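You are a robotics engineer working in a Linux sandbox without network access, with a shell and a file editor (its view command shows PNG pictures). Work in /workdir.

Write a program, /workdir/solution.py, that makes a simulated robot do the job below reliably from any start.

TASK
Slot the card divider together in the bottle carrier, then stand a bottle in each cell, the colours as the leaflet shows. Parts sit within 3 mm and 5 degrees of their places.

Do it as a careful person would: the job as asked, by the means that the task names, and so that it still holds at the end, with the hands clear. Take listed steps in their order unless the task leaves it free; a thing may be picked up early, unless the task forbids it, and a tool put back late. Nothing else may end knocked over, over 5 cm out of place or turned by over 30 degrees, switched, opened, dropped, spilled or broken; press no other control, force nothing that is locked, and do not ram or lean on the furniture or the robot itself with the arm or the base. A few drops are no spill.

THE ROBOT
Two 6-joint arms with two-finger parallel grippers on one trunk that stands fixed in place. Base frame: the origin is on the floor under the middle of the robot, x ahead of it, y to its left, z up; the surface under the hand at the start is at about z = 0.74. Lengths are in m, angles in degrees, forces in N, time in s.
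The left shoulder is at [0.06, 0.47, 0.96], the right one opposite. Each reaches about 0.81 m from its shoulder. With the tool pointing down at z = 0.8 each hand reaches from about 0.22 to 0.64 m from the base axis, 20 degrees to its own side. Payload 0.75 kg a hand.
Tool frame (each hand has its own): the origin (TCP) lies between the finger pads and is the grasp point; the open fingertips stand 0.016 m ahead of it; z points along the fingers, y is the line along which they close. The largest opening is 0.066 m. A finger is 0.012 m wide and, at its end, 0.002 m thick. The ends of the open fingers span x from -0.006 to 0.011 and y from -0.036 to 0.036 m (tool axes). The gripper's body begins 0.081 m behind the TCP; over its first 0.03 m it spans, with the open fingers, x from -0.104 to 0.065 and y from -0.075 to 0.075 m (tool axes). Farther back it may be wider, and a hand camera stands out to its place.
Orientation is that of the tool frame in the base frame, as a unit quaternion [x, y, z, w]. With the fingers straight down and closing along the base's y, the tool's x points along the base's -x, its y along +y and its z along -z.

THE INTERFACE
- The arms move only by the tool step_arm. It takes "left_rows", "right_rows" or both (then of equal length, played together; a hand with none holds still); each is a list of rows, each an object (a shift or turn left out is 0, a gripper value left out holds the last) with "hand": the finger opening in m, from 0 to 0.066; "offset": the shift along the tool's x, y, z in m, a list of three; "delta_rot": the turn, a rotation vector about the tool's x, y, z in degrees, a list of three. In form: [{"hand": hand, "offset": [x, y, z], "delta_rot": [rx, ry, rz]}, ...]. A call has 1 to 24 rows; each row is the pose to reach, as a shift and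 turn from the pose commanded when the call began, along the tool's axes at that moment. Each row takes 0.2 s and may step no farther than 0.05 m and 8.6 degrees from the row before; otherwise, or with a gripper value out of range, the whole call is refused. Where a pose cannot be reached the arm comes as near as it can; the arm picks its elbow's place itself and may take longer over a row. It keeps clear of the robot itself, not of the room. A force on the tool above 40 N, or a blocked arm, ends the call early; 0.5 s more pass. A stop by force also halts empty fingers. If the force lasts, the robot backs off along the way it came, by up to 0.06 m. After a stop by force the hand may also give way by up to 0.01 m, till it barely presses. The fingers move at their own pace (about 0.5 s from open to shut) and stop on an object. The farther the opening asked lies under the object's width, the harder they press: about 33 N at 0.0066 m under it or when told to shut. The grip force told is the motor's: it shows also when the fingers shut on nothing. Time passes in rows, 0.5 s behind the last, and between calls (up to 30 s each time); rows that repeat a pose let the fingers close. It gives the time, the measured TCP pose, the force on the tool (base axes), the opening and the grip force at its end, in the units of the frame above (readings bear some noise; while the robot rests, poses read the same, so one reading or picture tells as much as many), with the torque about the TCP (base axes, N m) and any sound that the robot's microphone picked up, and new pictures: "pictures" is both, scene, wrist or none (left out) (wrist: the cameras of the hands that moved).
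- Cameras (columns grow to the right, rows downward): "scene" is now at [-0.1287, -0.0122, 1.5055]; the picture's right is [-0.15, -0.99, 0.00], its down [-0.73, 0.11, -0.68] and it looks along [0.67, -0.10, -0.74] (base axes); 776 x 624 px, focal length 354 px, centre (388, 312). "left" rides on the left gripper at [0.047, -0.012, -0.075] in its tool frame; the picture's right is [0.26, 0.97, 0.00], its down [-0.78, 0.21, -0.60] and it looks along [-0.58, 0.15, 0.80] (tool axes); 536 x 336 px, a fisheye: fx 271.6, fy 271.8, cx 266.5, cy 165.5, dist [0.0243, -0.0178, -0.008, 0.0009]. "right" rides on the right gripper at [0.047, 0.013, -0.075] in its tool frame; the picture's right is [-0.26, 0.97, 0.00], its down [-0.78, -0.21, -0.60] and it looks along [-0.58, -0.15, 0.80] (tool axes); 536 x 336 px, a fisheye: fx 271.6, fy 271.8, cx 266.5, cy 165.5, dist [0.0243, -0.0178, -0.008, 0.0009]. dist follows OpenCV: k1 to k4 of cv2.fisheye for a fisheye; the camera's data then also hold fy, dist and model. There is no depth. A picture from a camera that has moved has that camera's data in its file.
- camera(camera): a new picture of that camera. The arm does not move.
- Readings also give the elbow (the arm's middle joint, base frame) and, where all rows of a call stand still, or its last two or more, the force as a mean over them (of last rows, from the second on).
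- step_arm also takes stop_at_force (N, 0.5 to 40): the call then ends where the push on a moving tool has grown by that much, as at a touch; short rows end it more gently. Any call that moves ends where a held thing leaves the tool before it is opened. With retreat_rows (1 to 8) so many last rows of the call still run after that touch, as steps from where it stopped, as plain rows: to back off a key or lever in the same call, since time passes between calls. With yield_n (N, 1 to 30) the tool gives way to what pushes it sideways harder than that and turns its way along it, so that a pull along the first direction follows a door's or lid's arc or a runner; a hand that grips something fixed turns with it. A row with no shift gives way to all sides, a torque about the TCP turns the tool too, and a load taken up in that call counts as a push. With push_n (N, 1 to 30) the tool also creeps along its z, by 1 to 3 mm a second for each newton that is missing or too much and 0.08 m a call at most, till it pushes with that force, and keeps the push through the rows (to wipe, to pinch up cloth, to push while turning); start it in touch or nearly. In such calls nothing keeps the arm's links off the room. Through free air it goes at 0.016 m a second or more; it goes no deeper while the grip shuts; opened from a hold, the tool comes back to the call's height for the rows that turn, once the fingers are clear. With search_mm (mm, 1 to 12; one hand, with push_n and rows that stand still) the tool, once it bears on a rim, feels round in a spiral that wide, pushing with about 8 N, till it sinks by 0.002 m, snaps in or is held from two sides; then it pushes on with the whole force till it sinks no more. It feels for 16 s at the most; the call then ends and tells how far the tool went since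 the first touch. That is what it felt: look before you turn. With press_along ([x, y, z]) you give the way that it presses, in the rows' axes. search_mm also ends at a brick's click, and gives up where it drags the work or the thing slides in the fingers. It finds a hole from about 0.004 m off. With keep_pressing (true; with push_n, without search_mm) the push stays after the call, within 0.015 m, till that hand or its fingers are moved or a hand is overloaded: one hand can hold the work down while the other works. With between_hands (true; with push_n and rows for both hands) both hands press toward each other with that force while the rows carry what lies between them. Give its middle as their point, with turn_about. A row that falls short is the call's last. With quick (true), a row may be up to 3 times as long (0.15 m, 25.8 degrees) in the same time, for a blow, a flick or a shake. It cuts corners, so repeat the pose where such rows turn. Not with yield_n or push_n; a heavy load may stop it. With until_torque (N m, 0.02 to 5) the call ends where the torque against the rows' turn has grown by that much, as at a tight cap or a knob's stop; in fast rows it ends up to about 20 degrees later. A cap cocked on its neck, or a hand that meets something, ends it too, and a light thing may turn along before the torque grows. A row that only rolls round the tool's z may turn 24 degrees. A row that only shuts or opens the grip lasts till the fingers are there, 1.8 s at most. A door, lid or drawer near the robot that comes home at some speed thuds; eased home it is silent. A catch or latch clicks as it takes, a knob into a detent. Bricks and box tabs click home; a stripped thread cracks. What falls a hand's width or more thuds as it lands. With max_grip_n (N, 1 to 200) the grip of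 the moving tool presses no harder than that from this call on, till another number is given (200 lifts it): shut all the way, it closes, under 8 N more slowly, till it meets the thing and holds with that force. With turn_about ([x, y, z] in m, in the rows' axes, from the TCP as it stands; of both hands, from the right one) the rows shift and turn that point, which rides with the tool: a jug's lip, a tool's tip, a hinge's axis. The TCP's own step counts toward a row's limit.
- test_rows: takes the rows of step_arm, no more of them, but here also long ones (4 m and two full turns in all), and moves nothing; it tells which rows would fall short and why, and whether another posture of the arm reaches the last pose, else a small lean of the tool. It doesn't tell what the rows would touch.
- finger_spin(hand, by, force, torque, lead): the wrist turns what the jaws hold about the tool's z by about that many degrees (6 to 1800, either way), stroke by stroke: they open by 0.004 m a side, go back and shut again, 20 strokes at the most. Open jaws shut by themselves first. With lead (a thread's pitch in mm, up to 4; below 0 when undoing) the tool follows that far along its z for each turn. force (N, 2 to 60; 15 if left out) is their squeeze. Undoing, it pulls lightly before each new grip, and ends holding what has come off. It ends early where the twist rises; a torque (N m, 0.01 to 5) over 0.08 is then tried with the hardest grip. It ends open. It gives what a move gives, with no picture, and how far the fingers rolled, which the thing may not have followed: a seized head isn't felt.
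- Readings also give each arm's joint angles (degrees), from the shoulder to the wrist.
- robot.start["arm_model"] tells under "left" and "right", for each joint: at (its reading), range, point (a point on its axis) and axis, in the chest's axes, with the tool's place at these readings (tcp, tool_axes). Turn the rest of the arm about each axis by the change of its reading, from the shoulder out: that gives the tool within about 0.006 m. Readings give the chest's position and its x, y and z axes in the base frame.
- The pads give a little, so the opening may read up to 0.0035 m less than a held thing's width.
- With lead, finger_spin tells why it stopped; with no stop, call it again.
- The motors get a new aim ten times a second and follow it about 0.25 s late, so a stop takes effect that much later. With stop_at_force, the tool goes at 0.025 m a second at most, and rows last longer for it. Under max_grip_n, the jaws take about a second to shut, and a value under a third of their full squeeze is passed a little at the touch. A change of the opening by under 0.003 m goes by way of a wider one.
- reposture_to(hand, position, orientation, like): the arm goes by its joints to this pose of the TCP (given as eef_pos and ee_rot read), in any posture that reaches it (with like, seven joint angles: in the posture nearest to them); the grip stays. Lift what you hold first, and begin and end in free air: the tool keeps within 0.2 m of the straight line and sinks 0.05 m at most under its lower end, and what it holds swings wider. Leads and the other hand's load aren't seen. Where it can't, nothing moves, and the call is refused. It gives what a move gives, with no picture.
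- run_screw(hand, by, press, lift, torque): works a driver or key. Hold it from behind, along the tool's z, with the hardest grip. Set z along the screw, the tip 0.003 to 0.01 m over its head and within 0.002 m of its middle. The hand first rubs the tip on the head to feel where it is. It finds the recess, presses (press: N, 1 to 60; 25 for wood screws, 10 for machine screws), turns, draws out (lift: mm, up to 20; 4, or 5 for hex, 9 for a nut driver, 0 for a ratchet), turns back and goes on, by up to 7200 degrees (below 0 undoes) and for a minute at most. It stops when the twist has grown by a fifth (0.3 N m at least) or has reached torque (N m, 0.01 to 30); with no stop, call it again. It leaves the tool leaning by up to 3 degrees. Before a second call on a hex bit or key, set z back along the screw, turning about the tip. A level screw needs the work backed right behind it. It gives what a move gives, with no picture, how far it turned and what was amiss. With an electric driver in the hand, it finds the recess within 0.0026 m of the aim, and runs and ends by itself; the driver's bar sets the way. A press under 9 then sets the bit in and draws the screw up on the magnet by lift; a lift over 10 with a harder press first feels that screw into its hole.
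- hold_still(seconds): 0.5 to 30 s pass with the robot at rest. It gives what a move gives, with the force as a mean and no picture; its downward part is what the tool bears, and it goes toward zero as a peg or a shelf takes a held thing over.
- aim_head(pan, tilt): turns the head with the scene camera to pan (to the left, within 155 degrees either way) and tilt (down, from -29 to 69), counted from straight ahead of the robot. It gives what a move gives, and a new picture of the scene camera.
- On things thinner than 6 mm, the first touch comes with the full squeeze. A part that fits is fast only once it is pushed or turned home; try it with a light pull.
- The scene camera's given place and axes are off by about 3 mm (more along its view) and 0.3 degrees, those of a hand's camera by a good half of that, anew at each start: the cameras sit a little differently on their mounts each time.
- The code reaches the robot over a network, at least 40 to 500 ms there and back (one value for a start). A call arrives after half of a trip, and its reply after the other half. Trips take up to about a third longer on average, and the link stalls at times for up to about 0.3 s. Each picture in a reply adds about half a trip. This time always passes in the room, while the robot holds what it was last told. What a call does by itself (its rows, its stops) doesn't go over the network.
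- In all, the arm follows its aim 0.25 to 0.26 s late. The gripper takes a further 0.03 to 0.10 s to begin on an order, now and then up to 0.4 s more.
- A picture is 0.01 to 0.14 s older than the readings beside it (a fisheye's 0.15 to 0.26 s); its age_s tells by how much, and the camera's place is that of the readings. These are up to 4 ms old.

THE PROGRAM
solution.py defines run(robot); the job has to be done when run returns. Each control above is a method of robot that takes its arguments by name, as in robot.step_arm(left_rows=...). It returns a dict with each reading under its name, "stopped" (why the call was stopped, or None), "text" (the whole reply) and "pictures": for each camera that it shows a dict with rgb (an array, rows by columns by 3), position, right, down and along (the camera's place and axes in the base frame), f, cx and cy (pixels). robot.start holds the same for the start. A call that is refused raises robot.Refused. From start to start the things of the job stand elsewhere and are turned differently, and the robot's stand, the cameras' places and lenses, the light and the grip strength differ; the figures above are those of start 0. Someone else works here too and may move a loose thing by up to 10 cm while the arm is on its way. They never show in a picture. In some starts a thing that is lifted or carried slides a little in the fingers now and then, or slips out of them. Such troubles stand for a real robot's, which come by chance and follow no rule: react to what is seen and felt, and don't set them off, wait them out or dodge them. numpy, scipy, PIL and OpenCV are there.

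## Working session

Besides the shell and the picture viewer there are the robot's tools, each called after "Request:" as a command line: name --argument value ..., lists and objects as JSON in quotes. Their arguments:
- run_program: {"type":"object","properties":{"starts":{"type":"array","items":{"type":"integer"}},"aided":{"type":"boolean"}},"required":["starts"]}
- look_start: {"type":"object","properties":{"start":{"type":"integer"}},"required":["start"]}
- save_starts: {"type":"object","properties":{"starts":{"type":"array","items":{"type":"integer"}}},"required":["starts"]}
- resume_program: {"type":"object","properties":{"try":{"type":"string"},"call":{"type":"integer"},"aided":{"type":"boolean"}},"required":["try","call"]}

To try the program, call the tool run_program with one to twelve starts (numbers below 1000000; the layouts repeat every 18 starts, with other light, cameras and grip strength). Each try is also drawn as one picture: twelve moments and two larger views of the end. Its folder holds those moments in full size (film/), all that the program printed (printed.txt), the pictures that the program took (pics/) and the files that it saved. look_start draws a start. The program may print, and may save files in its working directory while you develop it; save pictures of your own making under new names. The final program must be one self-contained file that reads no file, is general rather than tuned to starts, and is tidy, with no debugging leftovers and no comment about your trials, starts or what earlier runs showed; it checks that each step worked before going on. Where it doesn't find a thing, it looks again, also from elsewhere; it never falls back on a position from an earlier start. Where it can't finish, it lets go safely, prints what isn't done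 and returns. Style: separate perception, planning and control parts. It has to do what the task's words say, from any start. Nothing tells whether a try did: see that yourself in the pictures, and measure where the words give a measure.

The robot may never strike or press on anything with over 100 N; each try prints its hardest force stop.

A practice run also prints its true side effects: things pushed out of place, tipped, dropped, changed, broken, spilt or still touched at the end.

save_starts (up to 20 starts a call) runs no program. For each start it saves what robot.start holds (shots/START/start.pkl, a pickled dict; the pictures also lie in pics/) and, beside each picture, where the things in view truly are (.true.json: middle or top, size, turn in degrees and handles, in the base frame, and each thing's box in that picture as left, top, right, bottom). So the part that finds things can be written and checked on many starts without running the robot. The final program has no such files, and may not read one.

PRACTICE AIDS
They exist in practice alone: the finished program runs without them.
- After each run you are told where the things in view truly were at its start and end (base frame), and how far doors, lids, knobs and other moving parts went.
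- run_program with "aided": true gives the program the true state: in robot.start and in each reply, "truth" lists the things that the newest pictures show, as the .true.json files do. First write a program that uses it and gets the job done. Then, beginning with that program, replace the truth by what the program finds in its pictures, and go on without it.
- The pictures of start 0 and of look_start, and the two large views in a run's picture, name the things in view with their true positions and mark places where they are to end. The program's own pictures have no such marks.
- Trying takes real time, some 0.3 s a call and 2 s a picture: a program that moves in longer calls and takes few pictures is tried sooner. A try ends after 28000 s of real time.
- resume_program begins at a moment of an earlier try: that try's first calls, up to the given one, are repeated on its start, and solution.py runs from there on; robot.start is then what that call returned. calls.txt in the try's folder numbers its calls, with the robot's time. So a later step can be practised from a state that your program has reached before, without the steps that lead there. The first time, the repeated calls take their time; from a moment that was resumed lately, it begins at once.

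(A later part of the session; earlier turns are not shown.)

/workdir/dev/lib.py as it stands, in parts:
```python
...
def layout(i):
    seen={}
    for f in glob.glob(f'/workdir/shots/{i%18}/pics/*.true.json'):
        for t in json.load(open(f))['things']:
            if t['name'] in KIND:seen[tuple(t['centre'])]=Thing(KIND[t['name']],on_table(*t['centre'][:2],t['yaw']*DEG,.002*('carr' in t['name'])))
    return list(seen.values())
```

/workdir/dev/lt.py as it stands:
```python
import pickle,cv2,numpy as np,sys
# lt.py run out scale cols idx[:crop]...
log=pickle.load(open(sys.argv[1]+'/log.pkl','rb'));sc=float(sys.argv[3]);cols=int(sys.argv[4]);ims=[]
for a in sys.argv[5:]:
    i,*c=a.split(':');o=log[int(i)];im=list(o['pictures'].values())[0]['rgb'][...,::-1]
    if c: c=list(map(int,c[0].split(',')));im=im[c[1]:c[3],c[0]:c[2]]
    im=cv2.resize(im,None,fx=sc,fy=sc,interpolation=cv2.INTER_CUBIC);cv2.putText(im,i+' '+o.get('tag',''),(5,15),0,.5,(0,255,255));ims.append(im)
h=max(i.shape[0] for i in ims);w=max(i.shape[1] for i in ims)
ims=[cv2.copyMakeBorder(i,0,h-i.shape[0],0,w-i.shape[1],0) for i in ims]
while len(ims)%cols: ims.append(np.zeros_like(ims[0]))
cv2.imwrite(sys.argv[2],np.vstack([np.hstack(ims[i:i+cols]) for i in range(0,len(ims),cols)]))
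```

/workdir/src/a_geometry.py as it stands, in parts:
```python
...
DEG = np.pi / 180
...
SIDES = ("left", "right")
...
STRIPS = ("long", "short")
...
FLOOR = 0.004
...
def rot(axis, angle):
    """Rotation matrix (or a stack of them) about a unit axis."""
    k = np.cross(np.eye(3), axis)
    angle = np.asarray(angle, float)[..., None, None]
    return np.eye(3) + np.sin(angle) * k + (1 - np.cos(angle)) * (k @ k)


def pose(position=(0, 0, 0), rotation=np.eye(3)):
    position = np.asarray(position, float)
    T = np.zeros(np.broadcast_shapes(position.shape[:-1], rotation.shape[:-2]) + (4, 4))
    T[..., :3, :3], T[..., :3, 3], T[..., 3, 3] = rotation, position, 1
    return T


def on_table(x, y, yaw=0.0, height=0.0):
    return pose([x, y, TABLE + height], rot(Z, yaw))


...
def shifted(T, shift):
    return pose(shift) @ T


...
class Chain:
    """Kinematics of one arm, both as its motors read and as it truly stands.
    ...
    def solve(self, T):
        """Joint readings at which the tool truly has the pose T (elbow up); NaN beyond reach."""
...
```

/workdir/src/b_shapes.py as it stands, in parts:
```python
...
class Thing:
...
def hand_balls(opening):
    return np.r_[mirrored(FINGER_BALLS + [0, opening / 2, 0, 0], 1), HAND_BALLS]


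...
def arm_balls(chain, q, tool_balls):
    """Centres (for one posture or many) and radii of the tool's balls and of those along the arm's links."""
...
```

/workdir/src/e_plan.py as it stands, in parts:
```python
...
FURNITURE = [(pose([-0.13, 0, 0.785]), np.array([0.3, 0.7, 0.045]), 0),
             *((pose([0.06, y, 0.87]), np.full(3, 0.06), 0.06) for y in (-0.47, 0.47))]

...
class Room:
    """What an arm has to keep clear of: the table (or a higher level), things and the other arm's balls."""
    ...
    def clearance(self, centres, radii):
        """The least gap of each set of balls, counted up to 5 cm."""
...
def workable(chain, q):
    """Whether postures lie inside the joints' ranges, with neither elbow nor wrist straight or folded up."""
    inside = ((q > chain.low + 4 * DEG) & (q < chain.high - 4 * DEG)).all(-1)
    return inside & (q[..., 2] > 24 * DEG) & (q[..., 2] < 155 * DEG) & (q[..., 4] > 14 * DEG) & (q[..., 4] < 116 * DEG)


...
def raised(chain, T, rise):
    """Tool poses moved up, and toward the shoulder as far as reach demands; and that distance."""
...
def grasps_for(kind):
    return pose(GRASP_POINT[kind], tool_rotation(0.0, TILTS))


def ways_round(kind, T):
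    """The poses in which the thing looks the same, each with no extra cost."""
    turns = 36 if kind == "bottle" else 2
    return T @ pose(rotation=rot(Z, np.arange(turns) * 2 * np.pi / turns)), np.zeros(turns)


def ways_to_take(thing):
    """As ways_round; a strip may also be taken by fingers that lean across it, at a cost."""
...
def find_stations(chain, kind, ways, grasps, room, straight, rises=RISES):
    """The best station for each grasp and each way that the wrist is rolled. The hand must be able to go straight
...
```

View /workdir/dev/a.png

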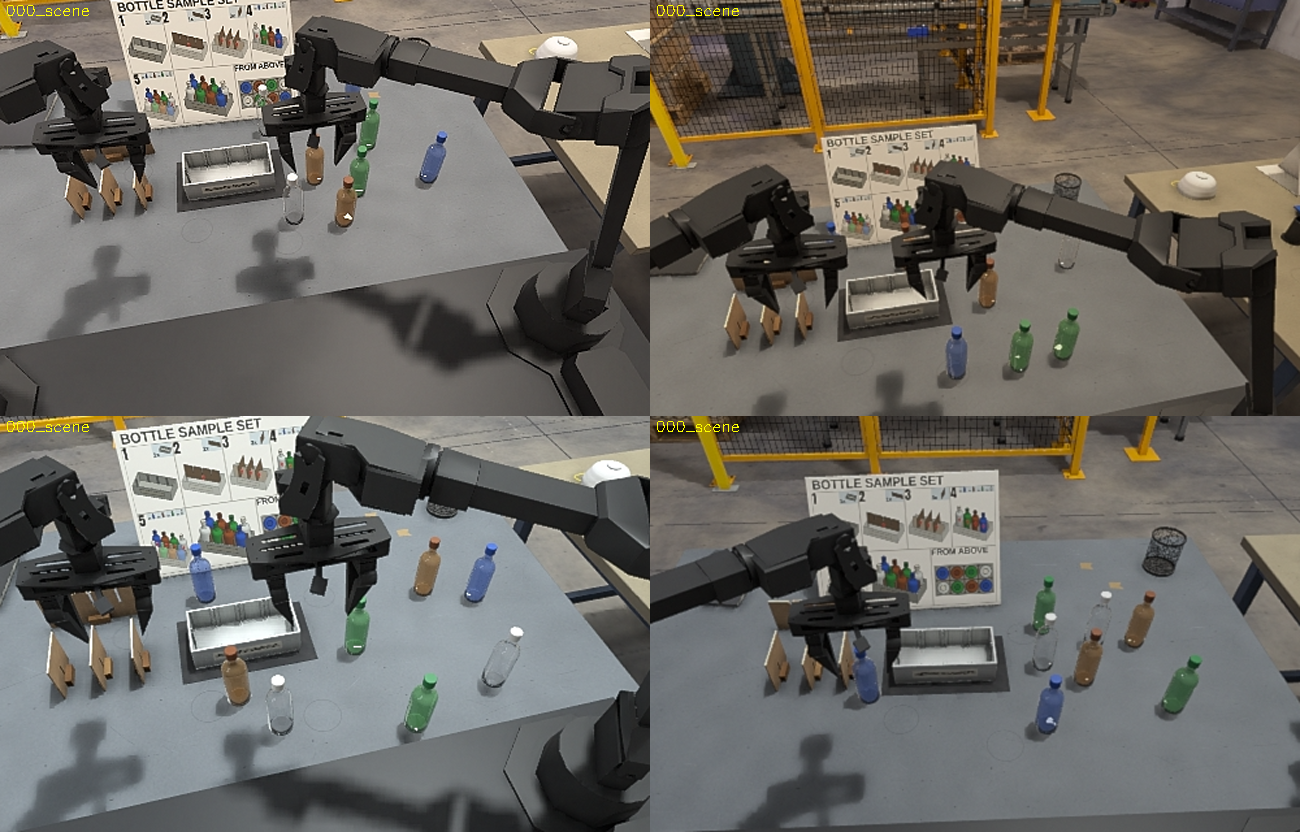

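```bash
cd /workdir && cat > dev/p3.py <<'E'
from lib import *
LF=[(.7,0),(.67,.06),(.75,-.07),(.69,.08),(.69,.07),(.78,.06),(.75,.08),(.7,-.05),(.68,-.14),(.7,.13),(.76,-.04),(.7,-.05),(.71,-.07),(.7,.18),(.67,.21),(.81,.07),(.69,.02),(.74,.05)]
def show(S): return sorted((round(np.arccos(-s.grasp[2,2])/DEG),round(float(s.cost),1)) for s in S.values())
for i in (5,6,15,2):
    st=pickle.load(open(f'shots/{i}/start.pkl','rb'));ch=[Chain(s,st) for s in SIDES];A=layout(i);car=[t for t in A if t.kind=='carrier'][0]
    A+=[Thing('stand',t.pose) for t in A if t.kind in STRIPS]+[Thing('mat',shifted(car.pose,-.002*Z)),Thing("leaflet",on_table(*LF[i],-np.pi/2,.008)@pose(rotation=rot(X,-LEAFLET_LEAN)))]
    for t in A:
        if t.kind=='long' or t.kind=='bottle' and t.pose[0,3]>.65:
            for nm,room in(('full',Room([x for x in A if x is not t])),('empty',Room([]))):
                print(i,t.kind,t.pose[:2,3],nm,[show(find_stations(c,t.kind,ways_to_take(t),grasps_for(t.kind),room,.03)) for c in ch])
    print(' long end',[show(find_stations(c,'long',ways_round('long',car.pose@pose([0,0,FLOOR])),grasps_for('long'),Room([car]),.095)) for c in ch])
    for col in(-1.5,-.5,.5,1.5):print(' cell',col,[show(find_stations(c,'bottle',ways_round('bottle',car.pose@pose([col*.05,.025,FLOOR])),grasps_for('bottle'),Room([car]),.095)) for c in ch])
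E
python3 dev/p3.py
```

```text
5 long [0.69 0.33] full [[(12, 20.3), (20, 19.6), (28, 20.0)], []]
5 long [0.69 0.33] empty [[(12, 20.3), (20, 19.6), (28, 20.0)], []]
5 bottle [ 0.72 -0.06] full [[], []]
5 bottle [ 0.72 -0.06] empty [[], []]
5 bottle [ 0.79 -0.31] full [[], []]
5 bottle [ 0.79 -0.31] empty [[], []]
 long end [[(35, 3.3), (42, 2.4), (49, 2.6), (56, 3.4), (63, 4.9)], []]
 cell -1.5 [[(28, 0.8), (28, 0.8), (35, 0.4), (35, 0.4), (42, 0.6), (42, 0.6), (49, 1.0), (49, 1.0), (56, 1.6), (56, 1.7), (63, 2.5), (63, 2.5), (70, 3.7), (70, 3.7), (76, 4.9), (76, 4.9)], []]
 cell -0.5 [[(35, 0.9), (35, 1.0), (42, 0.7), (42, 0.7), (49, 1.1), (49, 1.1), (56, 1.8), (56, 1.8), (63, 2.7), (63, 2.7), (70, 3.8), (70, 3.9), (76, 5.1), (76, 5.1)], []]
 cell 0.5 [[(42, 2.0), (42, 2.0), (49, 1.5), (49, 1.5), (56, 2.2), (56, 2.2), (63, 3.1), (63, 3.1), (70, 4.3), (70, 5.3), (76, 5.6)], [(49, 4.7), (56, 3.4), (56, 3.4), (63, 4.3), (63, 4.3), (70, 5.4), (70, 5.4), (76, 6.7), (76, 6.9)]]
 cell 1.5 [[(49, 4.7), (56, 3.4), (56, 3.4), (63, 4.3), (63, 4.3), (70, 5.4), (70, 5.9), (76, 6.9), (76, 7.6)], [(42, 2.0), (42, 2.0), (49, 1.5), (49, 1.5), (56, 2.2), (56, 2.2), (63, 3.1), (63, 3.1), (70, 4.3), (70, 4.3), (76, 5.6), (76, 5.6)]]
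6 long [0.69 0.28] full [[(20, 21.3)], []]
6 long [0.69 0.28] empty [[(20, 21.3)], []]
6 bottle [ 0.67 -0.22] full [[], [(28, 1.6), (28, 1.8), (35, 0.7), (35, 1.0), (42, 1.2), (42, 2.5), (49, 2.4), (49, 2.5), (56, 4.6), (56, 5.1)]]
6 bottle [ 0.67 -0.22] empty [[], [(28, 1.6), (28, 1.8), (35, 0.6), (35, 0.7), (42, 0.7), (42, 0.7), (49, 1.1), (49, 1.1), (56, 1.8), (56, 1.8), (63, 2.7), (63, 2.7), (70, 3.9), (70, 3.9), (76, 5.1), (76, 5.1)]]
 long end [[], []]
 cell -1.5 [[(35, 0.9), (35, 1.0), (42, 0.7), (42, 0.7), (49, 1.1), (49, 1.1), (56, 1.8), (56, 1.8), (63, 2.7), (63, 2.7), (70, 3.8), (70, 3.9), (76, 5.1), (76, 5.1)], []]
 cell -0.5 [[(42, 2.0), (42, 2.0), (49, 1.5), (49, 1.5), (56, 2.2), (56, 2.2), (63, 3.1), (63, 3.1), (70, 4.3), (70, 4.3), (76, 5.6), (76, 5.6)], [(49, 4.7), (56, 3.4), (56, 3.4), (63, 4.3), (63, 4.3), (70, 5.4), (70, 5.9), (76, 6.9)]]
 cell 0.5 [[(49, 4.7), (56, 3.4), (56, 3.4), (63, 4.3), (63, 4.3), (70, 5.4), (70, 5.9), (76, 6.9)], [(42, 2.0), (42, 2.0), (49, 1.5), (49, 1.5), (56, 2.2), (56, 2.2), (63, 3.1), (63, 3.1), (70, 4.3), (70, 4.3), (76, 5.6), (76, 5.6)]]
 cell 1.5 [[], [(35, 0.9), (35, 1.0), (42, 0.7), (42, 0.7), (49, 1.1), (49, 1.1), (56, 1.8), (56, 1.8), (63, 2.7), (63, 2.7), (70, 3.8), (70, 3.9), (76, 5.1), (76, 5.1)]]
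15 long [0.69 0.28] full [[(20, 21.3)], []]
15 long [0.69 0.28] empty [[(20, 21.3)], []]
15 bottle [ 0.7  -0.05] full [[], []]
15 bottle [ 0.7  -0.05] empty [[], []]
15 bottle [0.73 0.13] full [[], []]
15 bottle [0.73 0.13] empty [[], []]
 long end [[], []]
 cell -1.5 [[(35, 0.9), (35, 1.0), (42, 0.7), (42, 0.7), (49, 1.1), (49, 1.1), (56, 1.8), (56, 1.8), (63, 2.7), (63, 2.7), (70, 3.8), (70, 3.9), (76, 5.1), (76, 5.1)], []]
 cell -0.5 [[(42, 2.0), (42, 2.0), (49, 1.5), (49, 1.5), (56, 2.2), (56, 2.2), (63, 3.1), (63, 3.1), (70, 4.3), (70, 4.3), (76, 5.6), (76, 5.6)], [(49, 4.7), (56, 3.4), (56, 3.4), (63, 4.3), (63, 4.3), (70, 5.4), (70, 5.9), (76, 6.9)]]
 cell 0.5 [[(49, 4.7), (56, 3.4), (56, 3.4), (63, 4.3), (63, 4.3), (70, 5.4), (70, 5.9), (76, 6.9)], [(42, 2.0), (42, 2.0), (49, 1.5), (49, 1.5), (56, 2.2), (56, 2.2), (63, 3.1), (63, 3.1), (70, 4.3), (70, 4.3), (76, 5.6), (76, 5.6)]]
 cell 1.5 [[], [(35, 0.9), (35, 1.0), (42, 0.7), (42, 0.7), (49, 1.1), (49, 1.1), (56, 1.8), (56, 1.8), (63, 2.7), (63, 2.7), (70, 3.8), (70, 3.9), (76, 5.1), (76, 5.1)]]
2 long [0.64 0.23] full [[(12, 11.5), (20, 8.7), (28, 7.4), (35, 7.1), (42, 7.6), (49, 10.7), (56, 15.7)], []]
2 long [0.64 0.23] empty [[(12, 11.5), (20, 8.7), (28, 7.4), (35, 7.1), (42, 7.6), (49, 10.7), (56, 15.7)], []]
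2 bottle [0.66 0.01] full [[], []]
2 bottle [0.66 0.01] empty [[], []]
 long end [[(49, 3.8), (56, 4.2), (63, 5.5)], [(12, 4.3), (20, 1.6), (28, 0.8), (35, 0.6), (42, 0.7), (49, 1.1), (56, 1.8), (63, 2.9), (70, 4.9)]]
 cell -1.5 [[(28, 2.5), (28, 2.6), (35, 0.7), (35, 0.7), (42, 0.6), (42, 0.7), (49, 1.1), (49, 1.1), (56, 1.7), (56, 1.7), (63, 2.6), (63, 2.6), (70, 3.8), (70, 3.8), (76, 5.0), (76, 5.0)], [(42, 1.5), (42, 1.5), (49, 1.5), (49, 1.5), (56, 2.1), (56, 2.1), (63, 3.0), (63, 3.0), (70, 4.1), (70, 4.2), (76, 5.4), (76, 5.9)]]
 cell -0.5 [[(42, 1.5), (42, 1.5), (49, 1.5), (49, 1.5), (56, 2.1), (56, 2.1), (63, 3.0), (63, 3.0), (70, 4.1), (70, 4.2), (76, 5.4), (76, 5.4)], [(28, 2.5), (28, 2.6), (35, 0.7), (35, 0.7), (42, 0.6), (42, 0.7), (49, 1.1), (49, 1.1), (56, 1.7), (56, 1.7), (63, 2.6), (63, 2.6), (70, 3.8), (70, 4.9), (76, 5.0)]]
 cell 0.5 [[(49, 4.6), (49, 4.6), (56, 3.6), (56, 3.6), (63, 4.2), (63, 4.3), (70, 5.4), (70, 5.7), (76, 6.8)], [(20, 2.2), (20, 2.3), (28, 0.6), (28, 0.6), (35, 0.4), (35, 0.4), (42, 0.5), (42, 0.5), (49, 0.9), (49, 0.9), (56, 1.6), (56, 1.6), (63, 2.5), (63, 2.5), (70, 3.7), (70, 3.7), (76, 4.9), (76, 4.9)]]
 cell 1.5 [[], [(12, 2.7), (12, 2.8), (20, 0.9), (20, 0.9), (28, 0.4), (28, 0.4), (35, 0.3), (35, 0.3), (42, 0.5), (42, 0.5), (49, 0.9), (49, 0.9), (56, 1.6), (56, 1.6), (63, 2.5), (63, 2.5), (70, 3.6), (70, 3.6), (76, 4.8), (76, 4.8)]]
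```

```bash
cd /workdir && cat > dev/p4.py <<'E'
from lib import *
i=2
st=pickle.load(open(f'shots/{i}/start.pkl','rb'));ch=[Chain(s,st) for s in SIDES];A=layout(i)
t=[t for t in A if t.kind=='bottle' and t.pose[0,3]>.65][0];c=ch[0];print(t.pose[:2,3]*100)
print(st['arm_model']['left'])
poses,_=ways_to_take(t);g=grasps_for('bottle')
T,pull=raised(c,(poses[:,None]@g)[:,:,None],RISES);q=c.solve(T)
for w in range(36):
  for k in range(10):
    if pull[w,k,1]==0: print(w,TILTS[k]/DEG,q[w,k,0]/DEG,q[w,k,-1]/DEG,workable(c,q[w,k]),Room([]).clearance(*arm_balls(c,q[w,k],hand_balls(.036))))
E
python3 dev/p4.py
```

```text
[65.5  1.1]
{'at': [52.09, 17.91, 0.0, 72.67, -0.01, 90.76, 51.9], 'range': [[-175.0, 175.0], [-104.0, 70.0], [0.0, 0.0], [2.0, 178.0], [-175.0, 175.0], [-105.0, 126.0], [-175.0, 175.0]], 'point': [[0.06, 0.47, -0.048], [0.06, 0.47, 0.0], [0.06, 0.47, 0.0], [0.1515, 0.3525, 0.2671], [0.2744, 0.1947, 0.2651], [0.3358, 0.1158, 0.2641], [0.3344, 0.1178, 0.1594]], 'axis': [[0.0, 0.0, -1.0], [0.7889, 0.6145, 0.0], [0.0, 0.0, 0.0], [0.7889, 0.6145, 0.0], [-0.6144, 0.7889, 0.0101], [0.7889, 0.6145, 0.0002], [0.0142, -0.0186, 0.9997]], 'slides': [False, False, False, False, False, False, False], 'tcp': [0.3331, 0.1196, 0.0644], 'tool_axes': [[-0.9999, 0.0023, 0.0134], [0.0025, 0.9998, 0.0186], [-0.0134, 0.0186, -0.9997]]}
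16 70.0 [-29.79  67.23  39.21 -78.41  31.7  -90.93] [ -29.79   55.11   31.92  -53.4    39.88 -121.44] [False  True  True  True  True  True] [-0.    0.    0.    0.    0.01  0.01]
16 76.0 [-29.46  67.76  42.14 -95.1   32.57 -74.85] [ -29.46   56.14   33.74  -65.57   36.08 -110.23] [False  True  True  True  True  True] [-0.    0.    0.    0.01  0.01  0.01]
17 56.0 [ -33.41   65.52   34.16  -33.5    30.24 -138.98] [ -33.41   50.78   31.92  -23.03   45.28 -152.09] [ True  True  True  True  True  True] [-0.    0.    0.    0.01  0.01  0.01]
17 63.0 [ -33.     62.86   43.63  -57.04   21.29 -115.46] [ -33.     52.89   31.92  -29.99   37.55 -146.03] [ True  True  True  True  True  True] [0.   0.   0.01 0.01 0.01 0.01]
17 70.0 [-32.67  62.42  49.05 -90.74  19.06 -82.  ] [ -32.67   51.84   38.21  -43.73   28.18 -132.64] [ True  True  True  True  True  True] [0.   0.01 0.01 0.01 0.01 0.01]
17 76.0 [ -32.46   63.19   51.61 -115.38   22.14  -57.7 ] [ -32.46   50.08   45.37  -65.6    21.96 -110.88] [ True  True  True  True  True  True] [0.   0.   0.01 0.01 0.01 0.01]
18 56.0 [ -36.14   62.73   39.76  -15.06   22.4  -162.18] [ -36.14   50.78   31.92   -8.54   41.81 -169.76] [ True  True  True  True  True  True] [0.   0.   0.01 0.01 0.01 0.01]
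18 63.0 [ -35.99   60.59   48.22  -36.96   10.42 -140.3 ] [ -35.99   52.89   31.92  -11.55   32.9  -167.07] [False False  True  True  True  True] [0.   0.01 0.01 0.01 0.01 0.01]
18 70.0 [ -35.87   60.33   53.34 -117.67    7.57  -59.67] [ -35.87   48.91   43.77  -21.36   18.67 -157.22] [False False False False False  True] [0.   0.01 0.01 0.01 0.01 0.01]
18 76.0 [ -35.79   61.17   55.83 -151.2    14.64  -26.25] [ -35.79   47.55   50.16  -47.73    9.47 -130.91] [ True False False False False False] [0.   0.01 0.01 0.01 0.01 0.01]
19 56.0 [-38.96  62.64  39.94  13.22  22.1  164.38] [-38.96  50.78  31.92   7.44  41.68 171.09] [ True  True  True  True  True False] [0.   0.   0.01 0.01 0.01 0.01]
19 63.0 [-39.09  60.52  48.37  33.51   9.85 144.11] [-39.09  52.89  31.92  10.06  32.72 168.74] [False False  True  True  True  True] [0.   0.01 0.01 0.01 0.01 0.01]
19 70.0 [-39.19  60.26  53.48 121.91   6.86  55.78] [-39.19  48.81  43.95  18.86  18.27 159.9 ] [False False False False False  True] [0.   0.01 0.01 0.01 0.01 0.01]
19 76.0 [-39.26  61.1   55.97 154.67  14.32  23.11] [-39.26  47.47  50.31  44.11   8.74 134.71] [ True False False False False False] [0.   0.01 0.01 0.01 0.01 0.01]
20 56.0 [-41.7   65.21  34.78  32.67  29.49 140.11] [-41.7   50.78  31.92  22.1   44.94 153.24] [ True  True  True  True  True  True] [-0.    0.    0.    0.01  0.01  0.01]
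20 63.0 [-42.09  62.62  44.12  56.59  20.43 116.21] [-42.09  52.89  31.92  28.88  37.11 147.33] [ True  True  True  True  True  True] [0.   0.   0.01 0.01 0.01 0.01]
20 70.0 [-42.41  62.2   49.5   91.83  18.2   81.21] [-42.41  51.51  38.83  42.84  27.34 133.65] [ True  True  True  True  True  True] [0.   0.01 0.01 0.01 0.01 0.01]
20 76.0 [-42.61  62.98  52.06 117.22  21.49  56.14] [-42.61  49.81  45.89  65.28  21.01 111.33] [ True  True  True  True  True  True] [0.   0.   0.01 0.01 0.01 0.01]
21 63.0 [-44.82  67.85  33.55  57.84  33.71 111.35] [-44.82  52.89  31.92  42.06  44.53 131.51] [False  True  True  True  True  True] [-0.   -0.    0.    0.    0.01  0.01]
21 70.0 [-45.32  66.76  40.17  79.18  30.76  90.32] [-45.32  55.11  31.92  52.7   39.17 122.28] [False  True  True  True  True  True] [-0.    0.    0.    0.01  0.01  0.01]
21 76.0 [-45.64  67.32  43.05  96.28  31.77  73.82] [-45.64  55.52  34.94  65.79  35.02 109.96] [False  True  True  True  True  True] [-0.    0.    0.    0.01  0.01  0.01]
```

```bash
cd /workdir && sed -i 's/(pose(\[0.06, y, 0.87\]), np.full(3, 0.06), 0.06)/(pose([0.06, y, 0.83]), np.full(3, 0.06), 0.06)/' src/e_plan.py && (python3 dev/p1.py 0 1 2 3 4 5 6 7 8 & python3 dev/p1.py 9 10 11 12 13 14 15 16 17; wait) | sort -n; python3 dev/p3.py | grep -v -e cell -e empty
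```

```text
0 4s l35(1) l35(1) l42(2) l28(2) r49(3) r35(1) r35(1) r35(1) r35(1)>l28(1) r35(3) r35(2) r35(2)
1 3s l35(1) l35(1) l35(3) l28(2) r42(1) l35(1) r35(1) r35(1) r35(1)>l28(1) r35(3) r35(2) r35(2)
2 3s l42(3) BLOCKl56(4) BLOCKl42(2)>r42(2) BLOCKl42(2) l35(1) r35(1) r35(1) r35(1) l35(2) r35(3) r35(2) l56(6)>r35(2)
3 4s l35(1) l20(4) l42(2) l20(3) l35(1) r35(1) r35(1) r35(1) r35(1)>l28(1) r35(3) r35(2) r35(2)
4 3s l35(1) l12(6) BLOCKl42(2) l28(2) l35(1) r35(1) r35(1) r35(1) r35(1)>l28(1) r35(3) r35(2) r42(2)
5 4s l35(18) l35(2) l49(4) l20(3) l35(1) BLOCKFAIL[ 0.72 -0.06] r42(2) r35(1) r35(1)>l28(2) r35(1)>l35(3) BLOCKFAIL[ 0.48 -0.42] r56(7)
6 5s BLOCKFAIL[0.69 0.28] BLOCKl42(3) l42(3)>r42(2) l28(3) r35(1)>l35(1) r42(2) r35(1) r35(1) r35(1)>l35(2) BLOCKFAIL[ 0.61 -0.42] BLOCKFAIL[ 0.4  -0.19] l35(1)>r35(2)
7 3s l42(3) BLOCKl56(4) BLOCKl42(2)>r42(2) l42(2) r35(1) r35(1) r35(1) r35(1) l42(3) r35(3) r35(2) r35(2)
8 3s l42(2) BLOCKl42(2)>r42(2) l42(2)>r70(11) BLOCKl42(2) l35(1) r35(1) r35(1) r35(1) r28(1) r35(2) r35(1) r35(1)
9 4s l35(1) BLOCKl42(2) l28(3) l28(2) l35(1) l35(1) r42(1) r35(1) r35(1)>l35(1) r35(1)>l28(2) l28(2) r49(3)
10 3s l42(3) l56(4) l42(2)>r42(2) l42(2) r35(1) r35(1) r35(1) r35(1) r49(3)>l35(2) r35(3) r35(2) r35(2)
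11 3s l35(1) BLOCKl42(2) BLOCKl42(2)>r42(2) l20(4) r35(1) r35(1) r35(1) r35(1) r35(3) r35(2) r35(2) r35(1)
12 3s l42(2) BLOCKl42(2)>r42(2) BLOCKl42(2)>r42(2) l42(2) l35(1) r35(1) r35(1) r35(1) r28(2) r35(2) r35(1) r42(2)
13 7s l35(1) l12(4) l20(4) l20(4) l35(1) r56(5) r42(2) r42(2) r35(1)>l28(1) r35(1)>l28(2) r35(1)>l35(2) r49(4)
14 4s l35(1) l12(5) l12(4) l28(2) l42(1) r49(3) l28(1) r35(1) l42(2) l42(5) r35(1)>l28(2) r42(2)
15 5s BLOCKFAIL[0.69 0.28] l42(3) l42(3)>r42(2) l28(3) r56(4) r42(2) r35(1) r35(1) r63(7)>l35(2) BLOCKFAIL[ 0.53 -0.22] BLOCKFAIL[ 0.36 -0.11] l56(6)>r35(2)
16 3s l35(1) l35(1) l42(2) l28(2) l35(1) r35(1) r35(1) r35(1) r35(1)>l28(1) r35(3) r35(2) r42(2)
17 6s l35(2) BLOCKl35(2) BLOCKl56(4) l20(3) r56(5) r35(1) r35(1) r35(1) r35(1)>l28(1) r35(1)>l35(3) r35(3) l49(3)>r35(2)
5 long [0.69 0.33] full [[(12, 16.4), (20, 15.3), (28, 14.9), (35, 17.1)], []]
5 bottle [ 0.72 -0.06] full [[], []]
5 bottle [ 0.79 -0.31] full [[], [(56, 3.8), (63, 3.4), (70, 4.5), (76, 5.6)]]
 long end [[(35, 1.1), (42, 0.7), (49, 1.0), (56, 1.6), (63, 2.5), (70, 4.9)], []]
6 long [0.69 0.28] full [[(12, 19.1), (20, 17.9), (28, 17.3), (35, 17.2)], []]
6 bottle [ 0.67 -0.22] full [[], [(28, 1.1), (28, 1.1), (35, 0.5), (35, 1.0), (42, 1.2), (42, 1.8), (49, 2.4), (49, 2.5), (56, 3.3), (56, 5.1)]]
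 long end [[(49, 1.7), (56, 1.8), (63, 2.6)], [(49, 1.7), (56, 1.8), (63, 2.6)]]
15 long [0.69 0.28] full [[(12, 19.1), (20, 17.9), (28, 17.3), (35, 17.2)], []]
15 bottle [ 0.7  -0.05] full [[], [(63, 4.5), (63, 4.6)]]
15 bottle [0.73 0.13] full [[(56, 4.2), (63, 4.9), (63, 7.4), (70, 4.6), (70, 8.3), (76, 5.6), (76, 8.0)], []]
 long end [[(49, 1.7), (56, 1.8), (63, 2.6)], [(49, 1.7), (56, 1.8), (63, 2.6)]]
2 long [0.64 0.23] full [[(12, 9.5), (20, 5.9), (28, 2.2), (35, 1.4), (42, 1.2), (49, 1.4), (56, 5.7), (63, 9.7)], []]
2 bottle [0.66 0.01] full [[(56, 3.3), (56, 3.4), (63, 3.7), (63, 4.0), (70, 5.4), (76, 6.0)], [(63, 5.0), (70, 6.1)]]
 long end [[(42, 1.3), (49, 1.1), (56, 1.6), (63, 2.5), (70, 4.9)], [(12, 3.2), (20, 1.1), (28, 0.5), (35, 0.3), (42, 0.5), (49, 0.9), (56, 1.5), (63, 2.5), (70, 4.9)]]
```

```bash
cd /workdir && python3 -c "
import pickle
log=pickle.load(open('runs/008_start0/log.pkl','rb'))
print([(i,o['tag'],list(o['pictures'])[0][0]) for i,o in enumerate(log)][:62])
print(log[1]['truth'])
" && python3 dev/lt.py runs/008_start0 dev/a.png 2.4 2 4:130,100,400,300 16:130,100,400,300 31:130,100,400,300 46:130,100,400,300
```

```text
[(0, 'empty', 'r'), (1, 'prelong', 'l'), (2, 'atlong', 'l'), (3, 'grippedlong', 'l'), (4, 'liftedlong', 'l'), (5, 'hoverlong', 'l'), (6, 'hoverlong', 'r'), (7, 'hoverlong', 's'), (8, 'ins0.004', 'r'), (9, 'ins0.052', 'r'), (10, 'inlong', 'l'), (11, 'donelong', 'l'), (12, 'donelong', 'r'), (13, 'preshort', 'l'), (14, 'atshort', 'l'), (15, 'grippedshort', 'l'), (16, 'liftedshort', 'l'), (17, 'hover0short', 'l'), (18, 'hover0short', 'r'), (19, 'hover0short', 's'), (20, 'hovershort', 'l'), (21, 'hovershort', 'r'), (22, 'hovershort', 's'), (23, 'ins0.004', 'r'), (24, 'ins0.052', 'r'), (25, 'inshort', 'l'), (26, 'doneshort', 'l'),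 (27, 'doneshort', 'r'), (28, 'preshort', 'l'), (29, 'atshort', 'l'), (30, 'grippedshort', 'l'), (31, 'liftedshort', 'l'), (32, 'hover0short', 'l'), (33, 'hover0short', 'r'), (34, 'hover0short', 's'), (35, 'hovershort', 'l'), (36, 'hovershort', 'r'), (37, 'hovershort', 's'), (38, 'ins0.004', 'r'), (39, 'ins0.052', 'r'), (40, 'inshort', 'l'), (41, 'doneshort', 'l'), (42, 'doneshort', 'r'), (43, 'preshort', 'l'), (44, 'atshort', 'l'), (45, 'grippedshort', 'l'), (46, 'liftedshort', 'l'), (47, 'hover0short', 'l'), (48, 'hover0short', 'r'), (49, 'hover0short', 's'), (50, 'hovershort', 'l'), (51, 'hovershort', 'r'), (52, 'hovershort', 's'), (53, 'ins0.004', 'r'), (54, 'ins0.052', 'r'), (55, 'inshort', 'l'), (56, 'doneshort', 'l'), (57, 'doneshort', 'r'), (58, 'empty', 'l'), (59, 'preb', 'r'), (60, 'atb', 'r'), (61, 'grippedb', 'r')]
[{'name': 'long divider strip', 'centre': [0.59, 0.28, 0.781], 'size': [0.196, 0.003, 0.082], 'yaw': -90.0, 'tilt': 0, 'foot_top_z': [0.74, 0.822]}, {'name': 'short divider strip', 'centre': [0.45, 0.2, 0.781], 'size': [0.096, 0.003, 0.082], 'yaw': 0.0, 'tilt': 0, 'foot_top_z': [0.74, 0.822]}, {'name': 'short divider strip', 'centre': [0.45, 0.27, 0.781], 'size': [0.096, 0.003, 0.082], 'yaw': 0.0, 'tilt': 0, 'foot_top_z': [0.74, 0.822]}, {'name': 'short divider strip', 'centre': [0.45, 0.34, 0.781], 'size': [0.096, 0.003, 0.082], 'yaw': 0.0, 'tilt': 0, 'foot_top_z': [0.74, 0.822]}, {'name': 'miniature bottle', 'centre': [0.623, -0.017, 0.809], 'size': [0.044, 0.044, 0.138], 'yaw': 0.0, 'tilt': 0, 'foot_top_z': [0.74, 0.878]}, {'name': 'miniature bottle', 'centre': [0.443, -0.308, 0.809], 'size': [0.044, 0.044, 0.138], 'yaw': -84.0, 'tilt': 0, 'foot_top_z': [0.74, 0.878]}, {'name': 'miniature bottle', 'centre': [0.475, -0.397, 0.809], 'size': [0.044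, 0.044, 0.138], 'yaw': -82.0, 'tilt': 0, 'foot_top_z': [0.74, 0.878]}, {'name': 'miniature bottle', 'centre': [0.536, -0.238, 0.809], 'size': [0.044, 0.044, 0.138], 'yaw': -70.0, 'tilt': 0, 'foot_top_z': [0.74, 0.878]}, {'name': 'miniature bottle', 'centre': [0.635, -0.168, 0.809], 'size': [0.044, 0.044, 0.138], 'yaw': 117.0, 'tilt': 0, 'foot_top_z': [0.74, 0.878]}, {'name': 'miniature bottle', 'centre': [0.262, -0.214, 0.809], 'size': [0.044, 0.044, 0.138], 'yaw': 23.0, 'tilt': 0, 'foot_top_z': [0.74, 0.878]}, {'name': 'miniature bottle', 'centre': [0.356, -0.423, 0.809], 'size': [0.044, 0.044, 0.138], 'yaw': -129.0, 'tilt': 0, 'foot_top_z': [0.74, 0.878]}, {'name': 'miniature bottle', 'centre': [0.292, -0.337, 0.809], 'size': [0.044, 0.044, 0.138], 'yaw': 124.0, 'tilt': 0, 'foot_top_z': [0.74, 0.878]}, {'name': 'bottle carrier', 'centre': [0.465, 0.0, 0.769], 'size': [0.205, 0.105, 0.055], 'yaw': -90.0, 'tilt': 0, 'foot_top_z': [0.742, 0.797]}, {'name': 'notebook', 'centre': [0.78, 0.55, 0.746], 'size': [0.155, 0.21, 0.013], 'yaw': -98.0, 'tilt': 0, 'foot_top_z': [0.74, 0.753]}, {'name': 'leaflet', 'centre': [0.795, -0.004, 0.873], 'size': [0.42, 0.193, 0.265], 'yaw': -89.0, 'tilt': 0, 'foot_top_z': [0.74, 1.005]}]
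```

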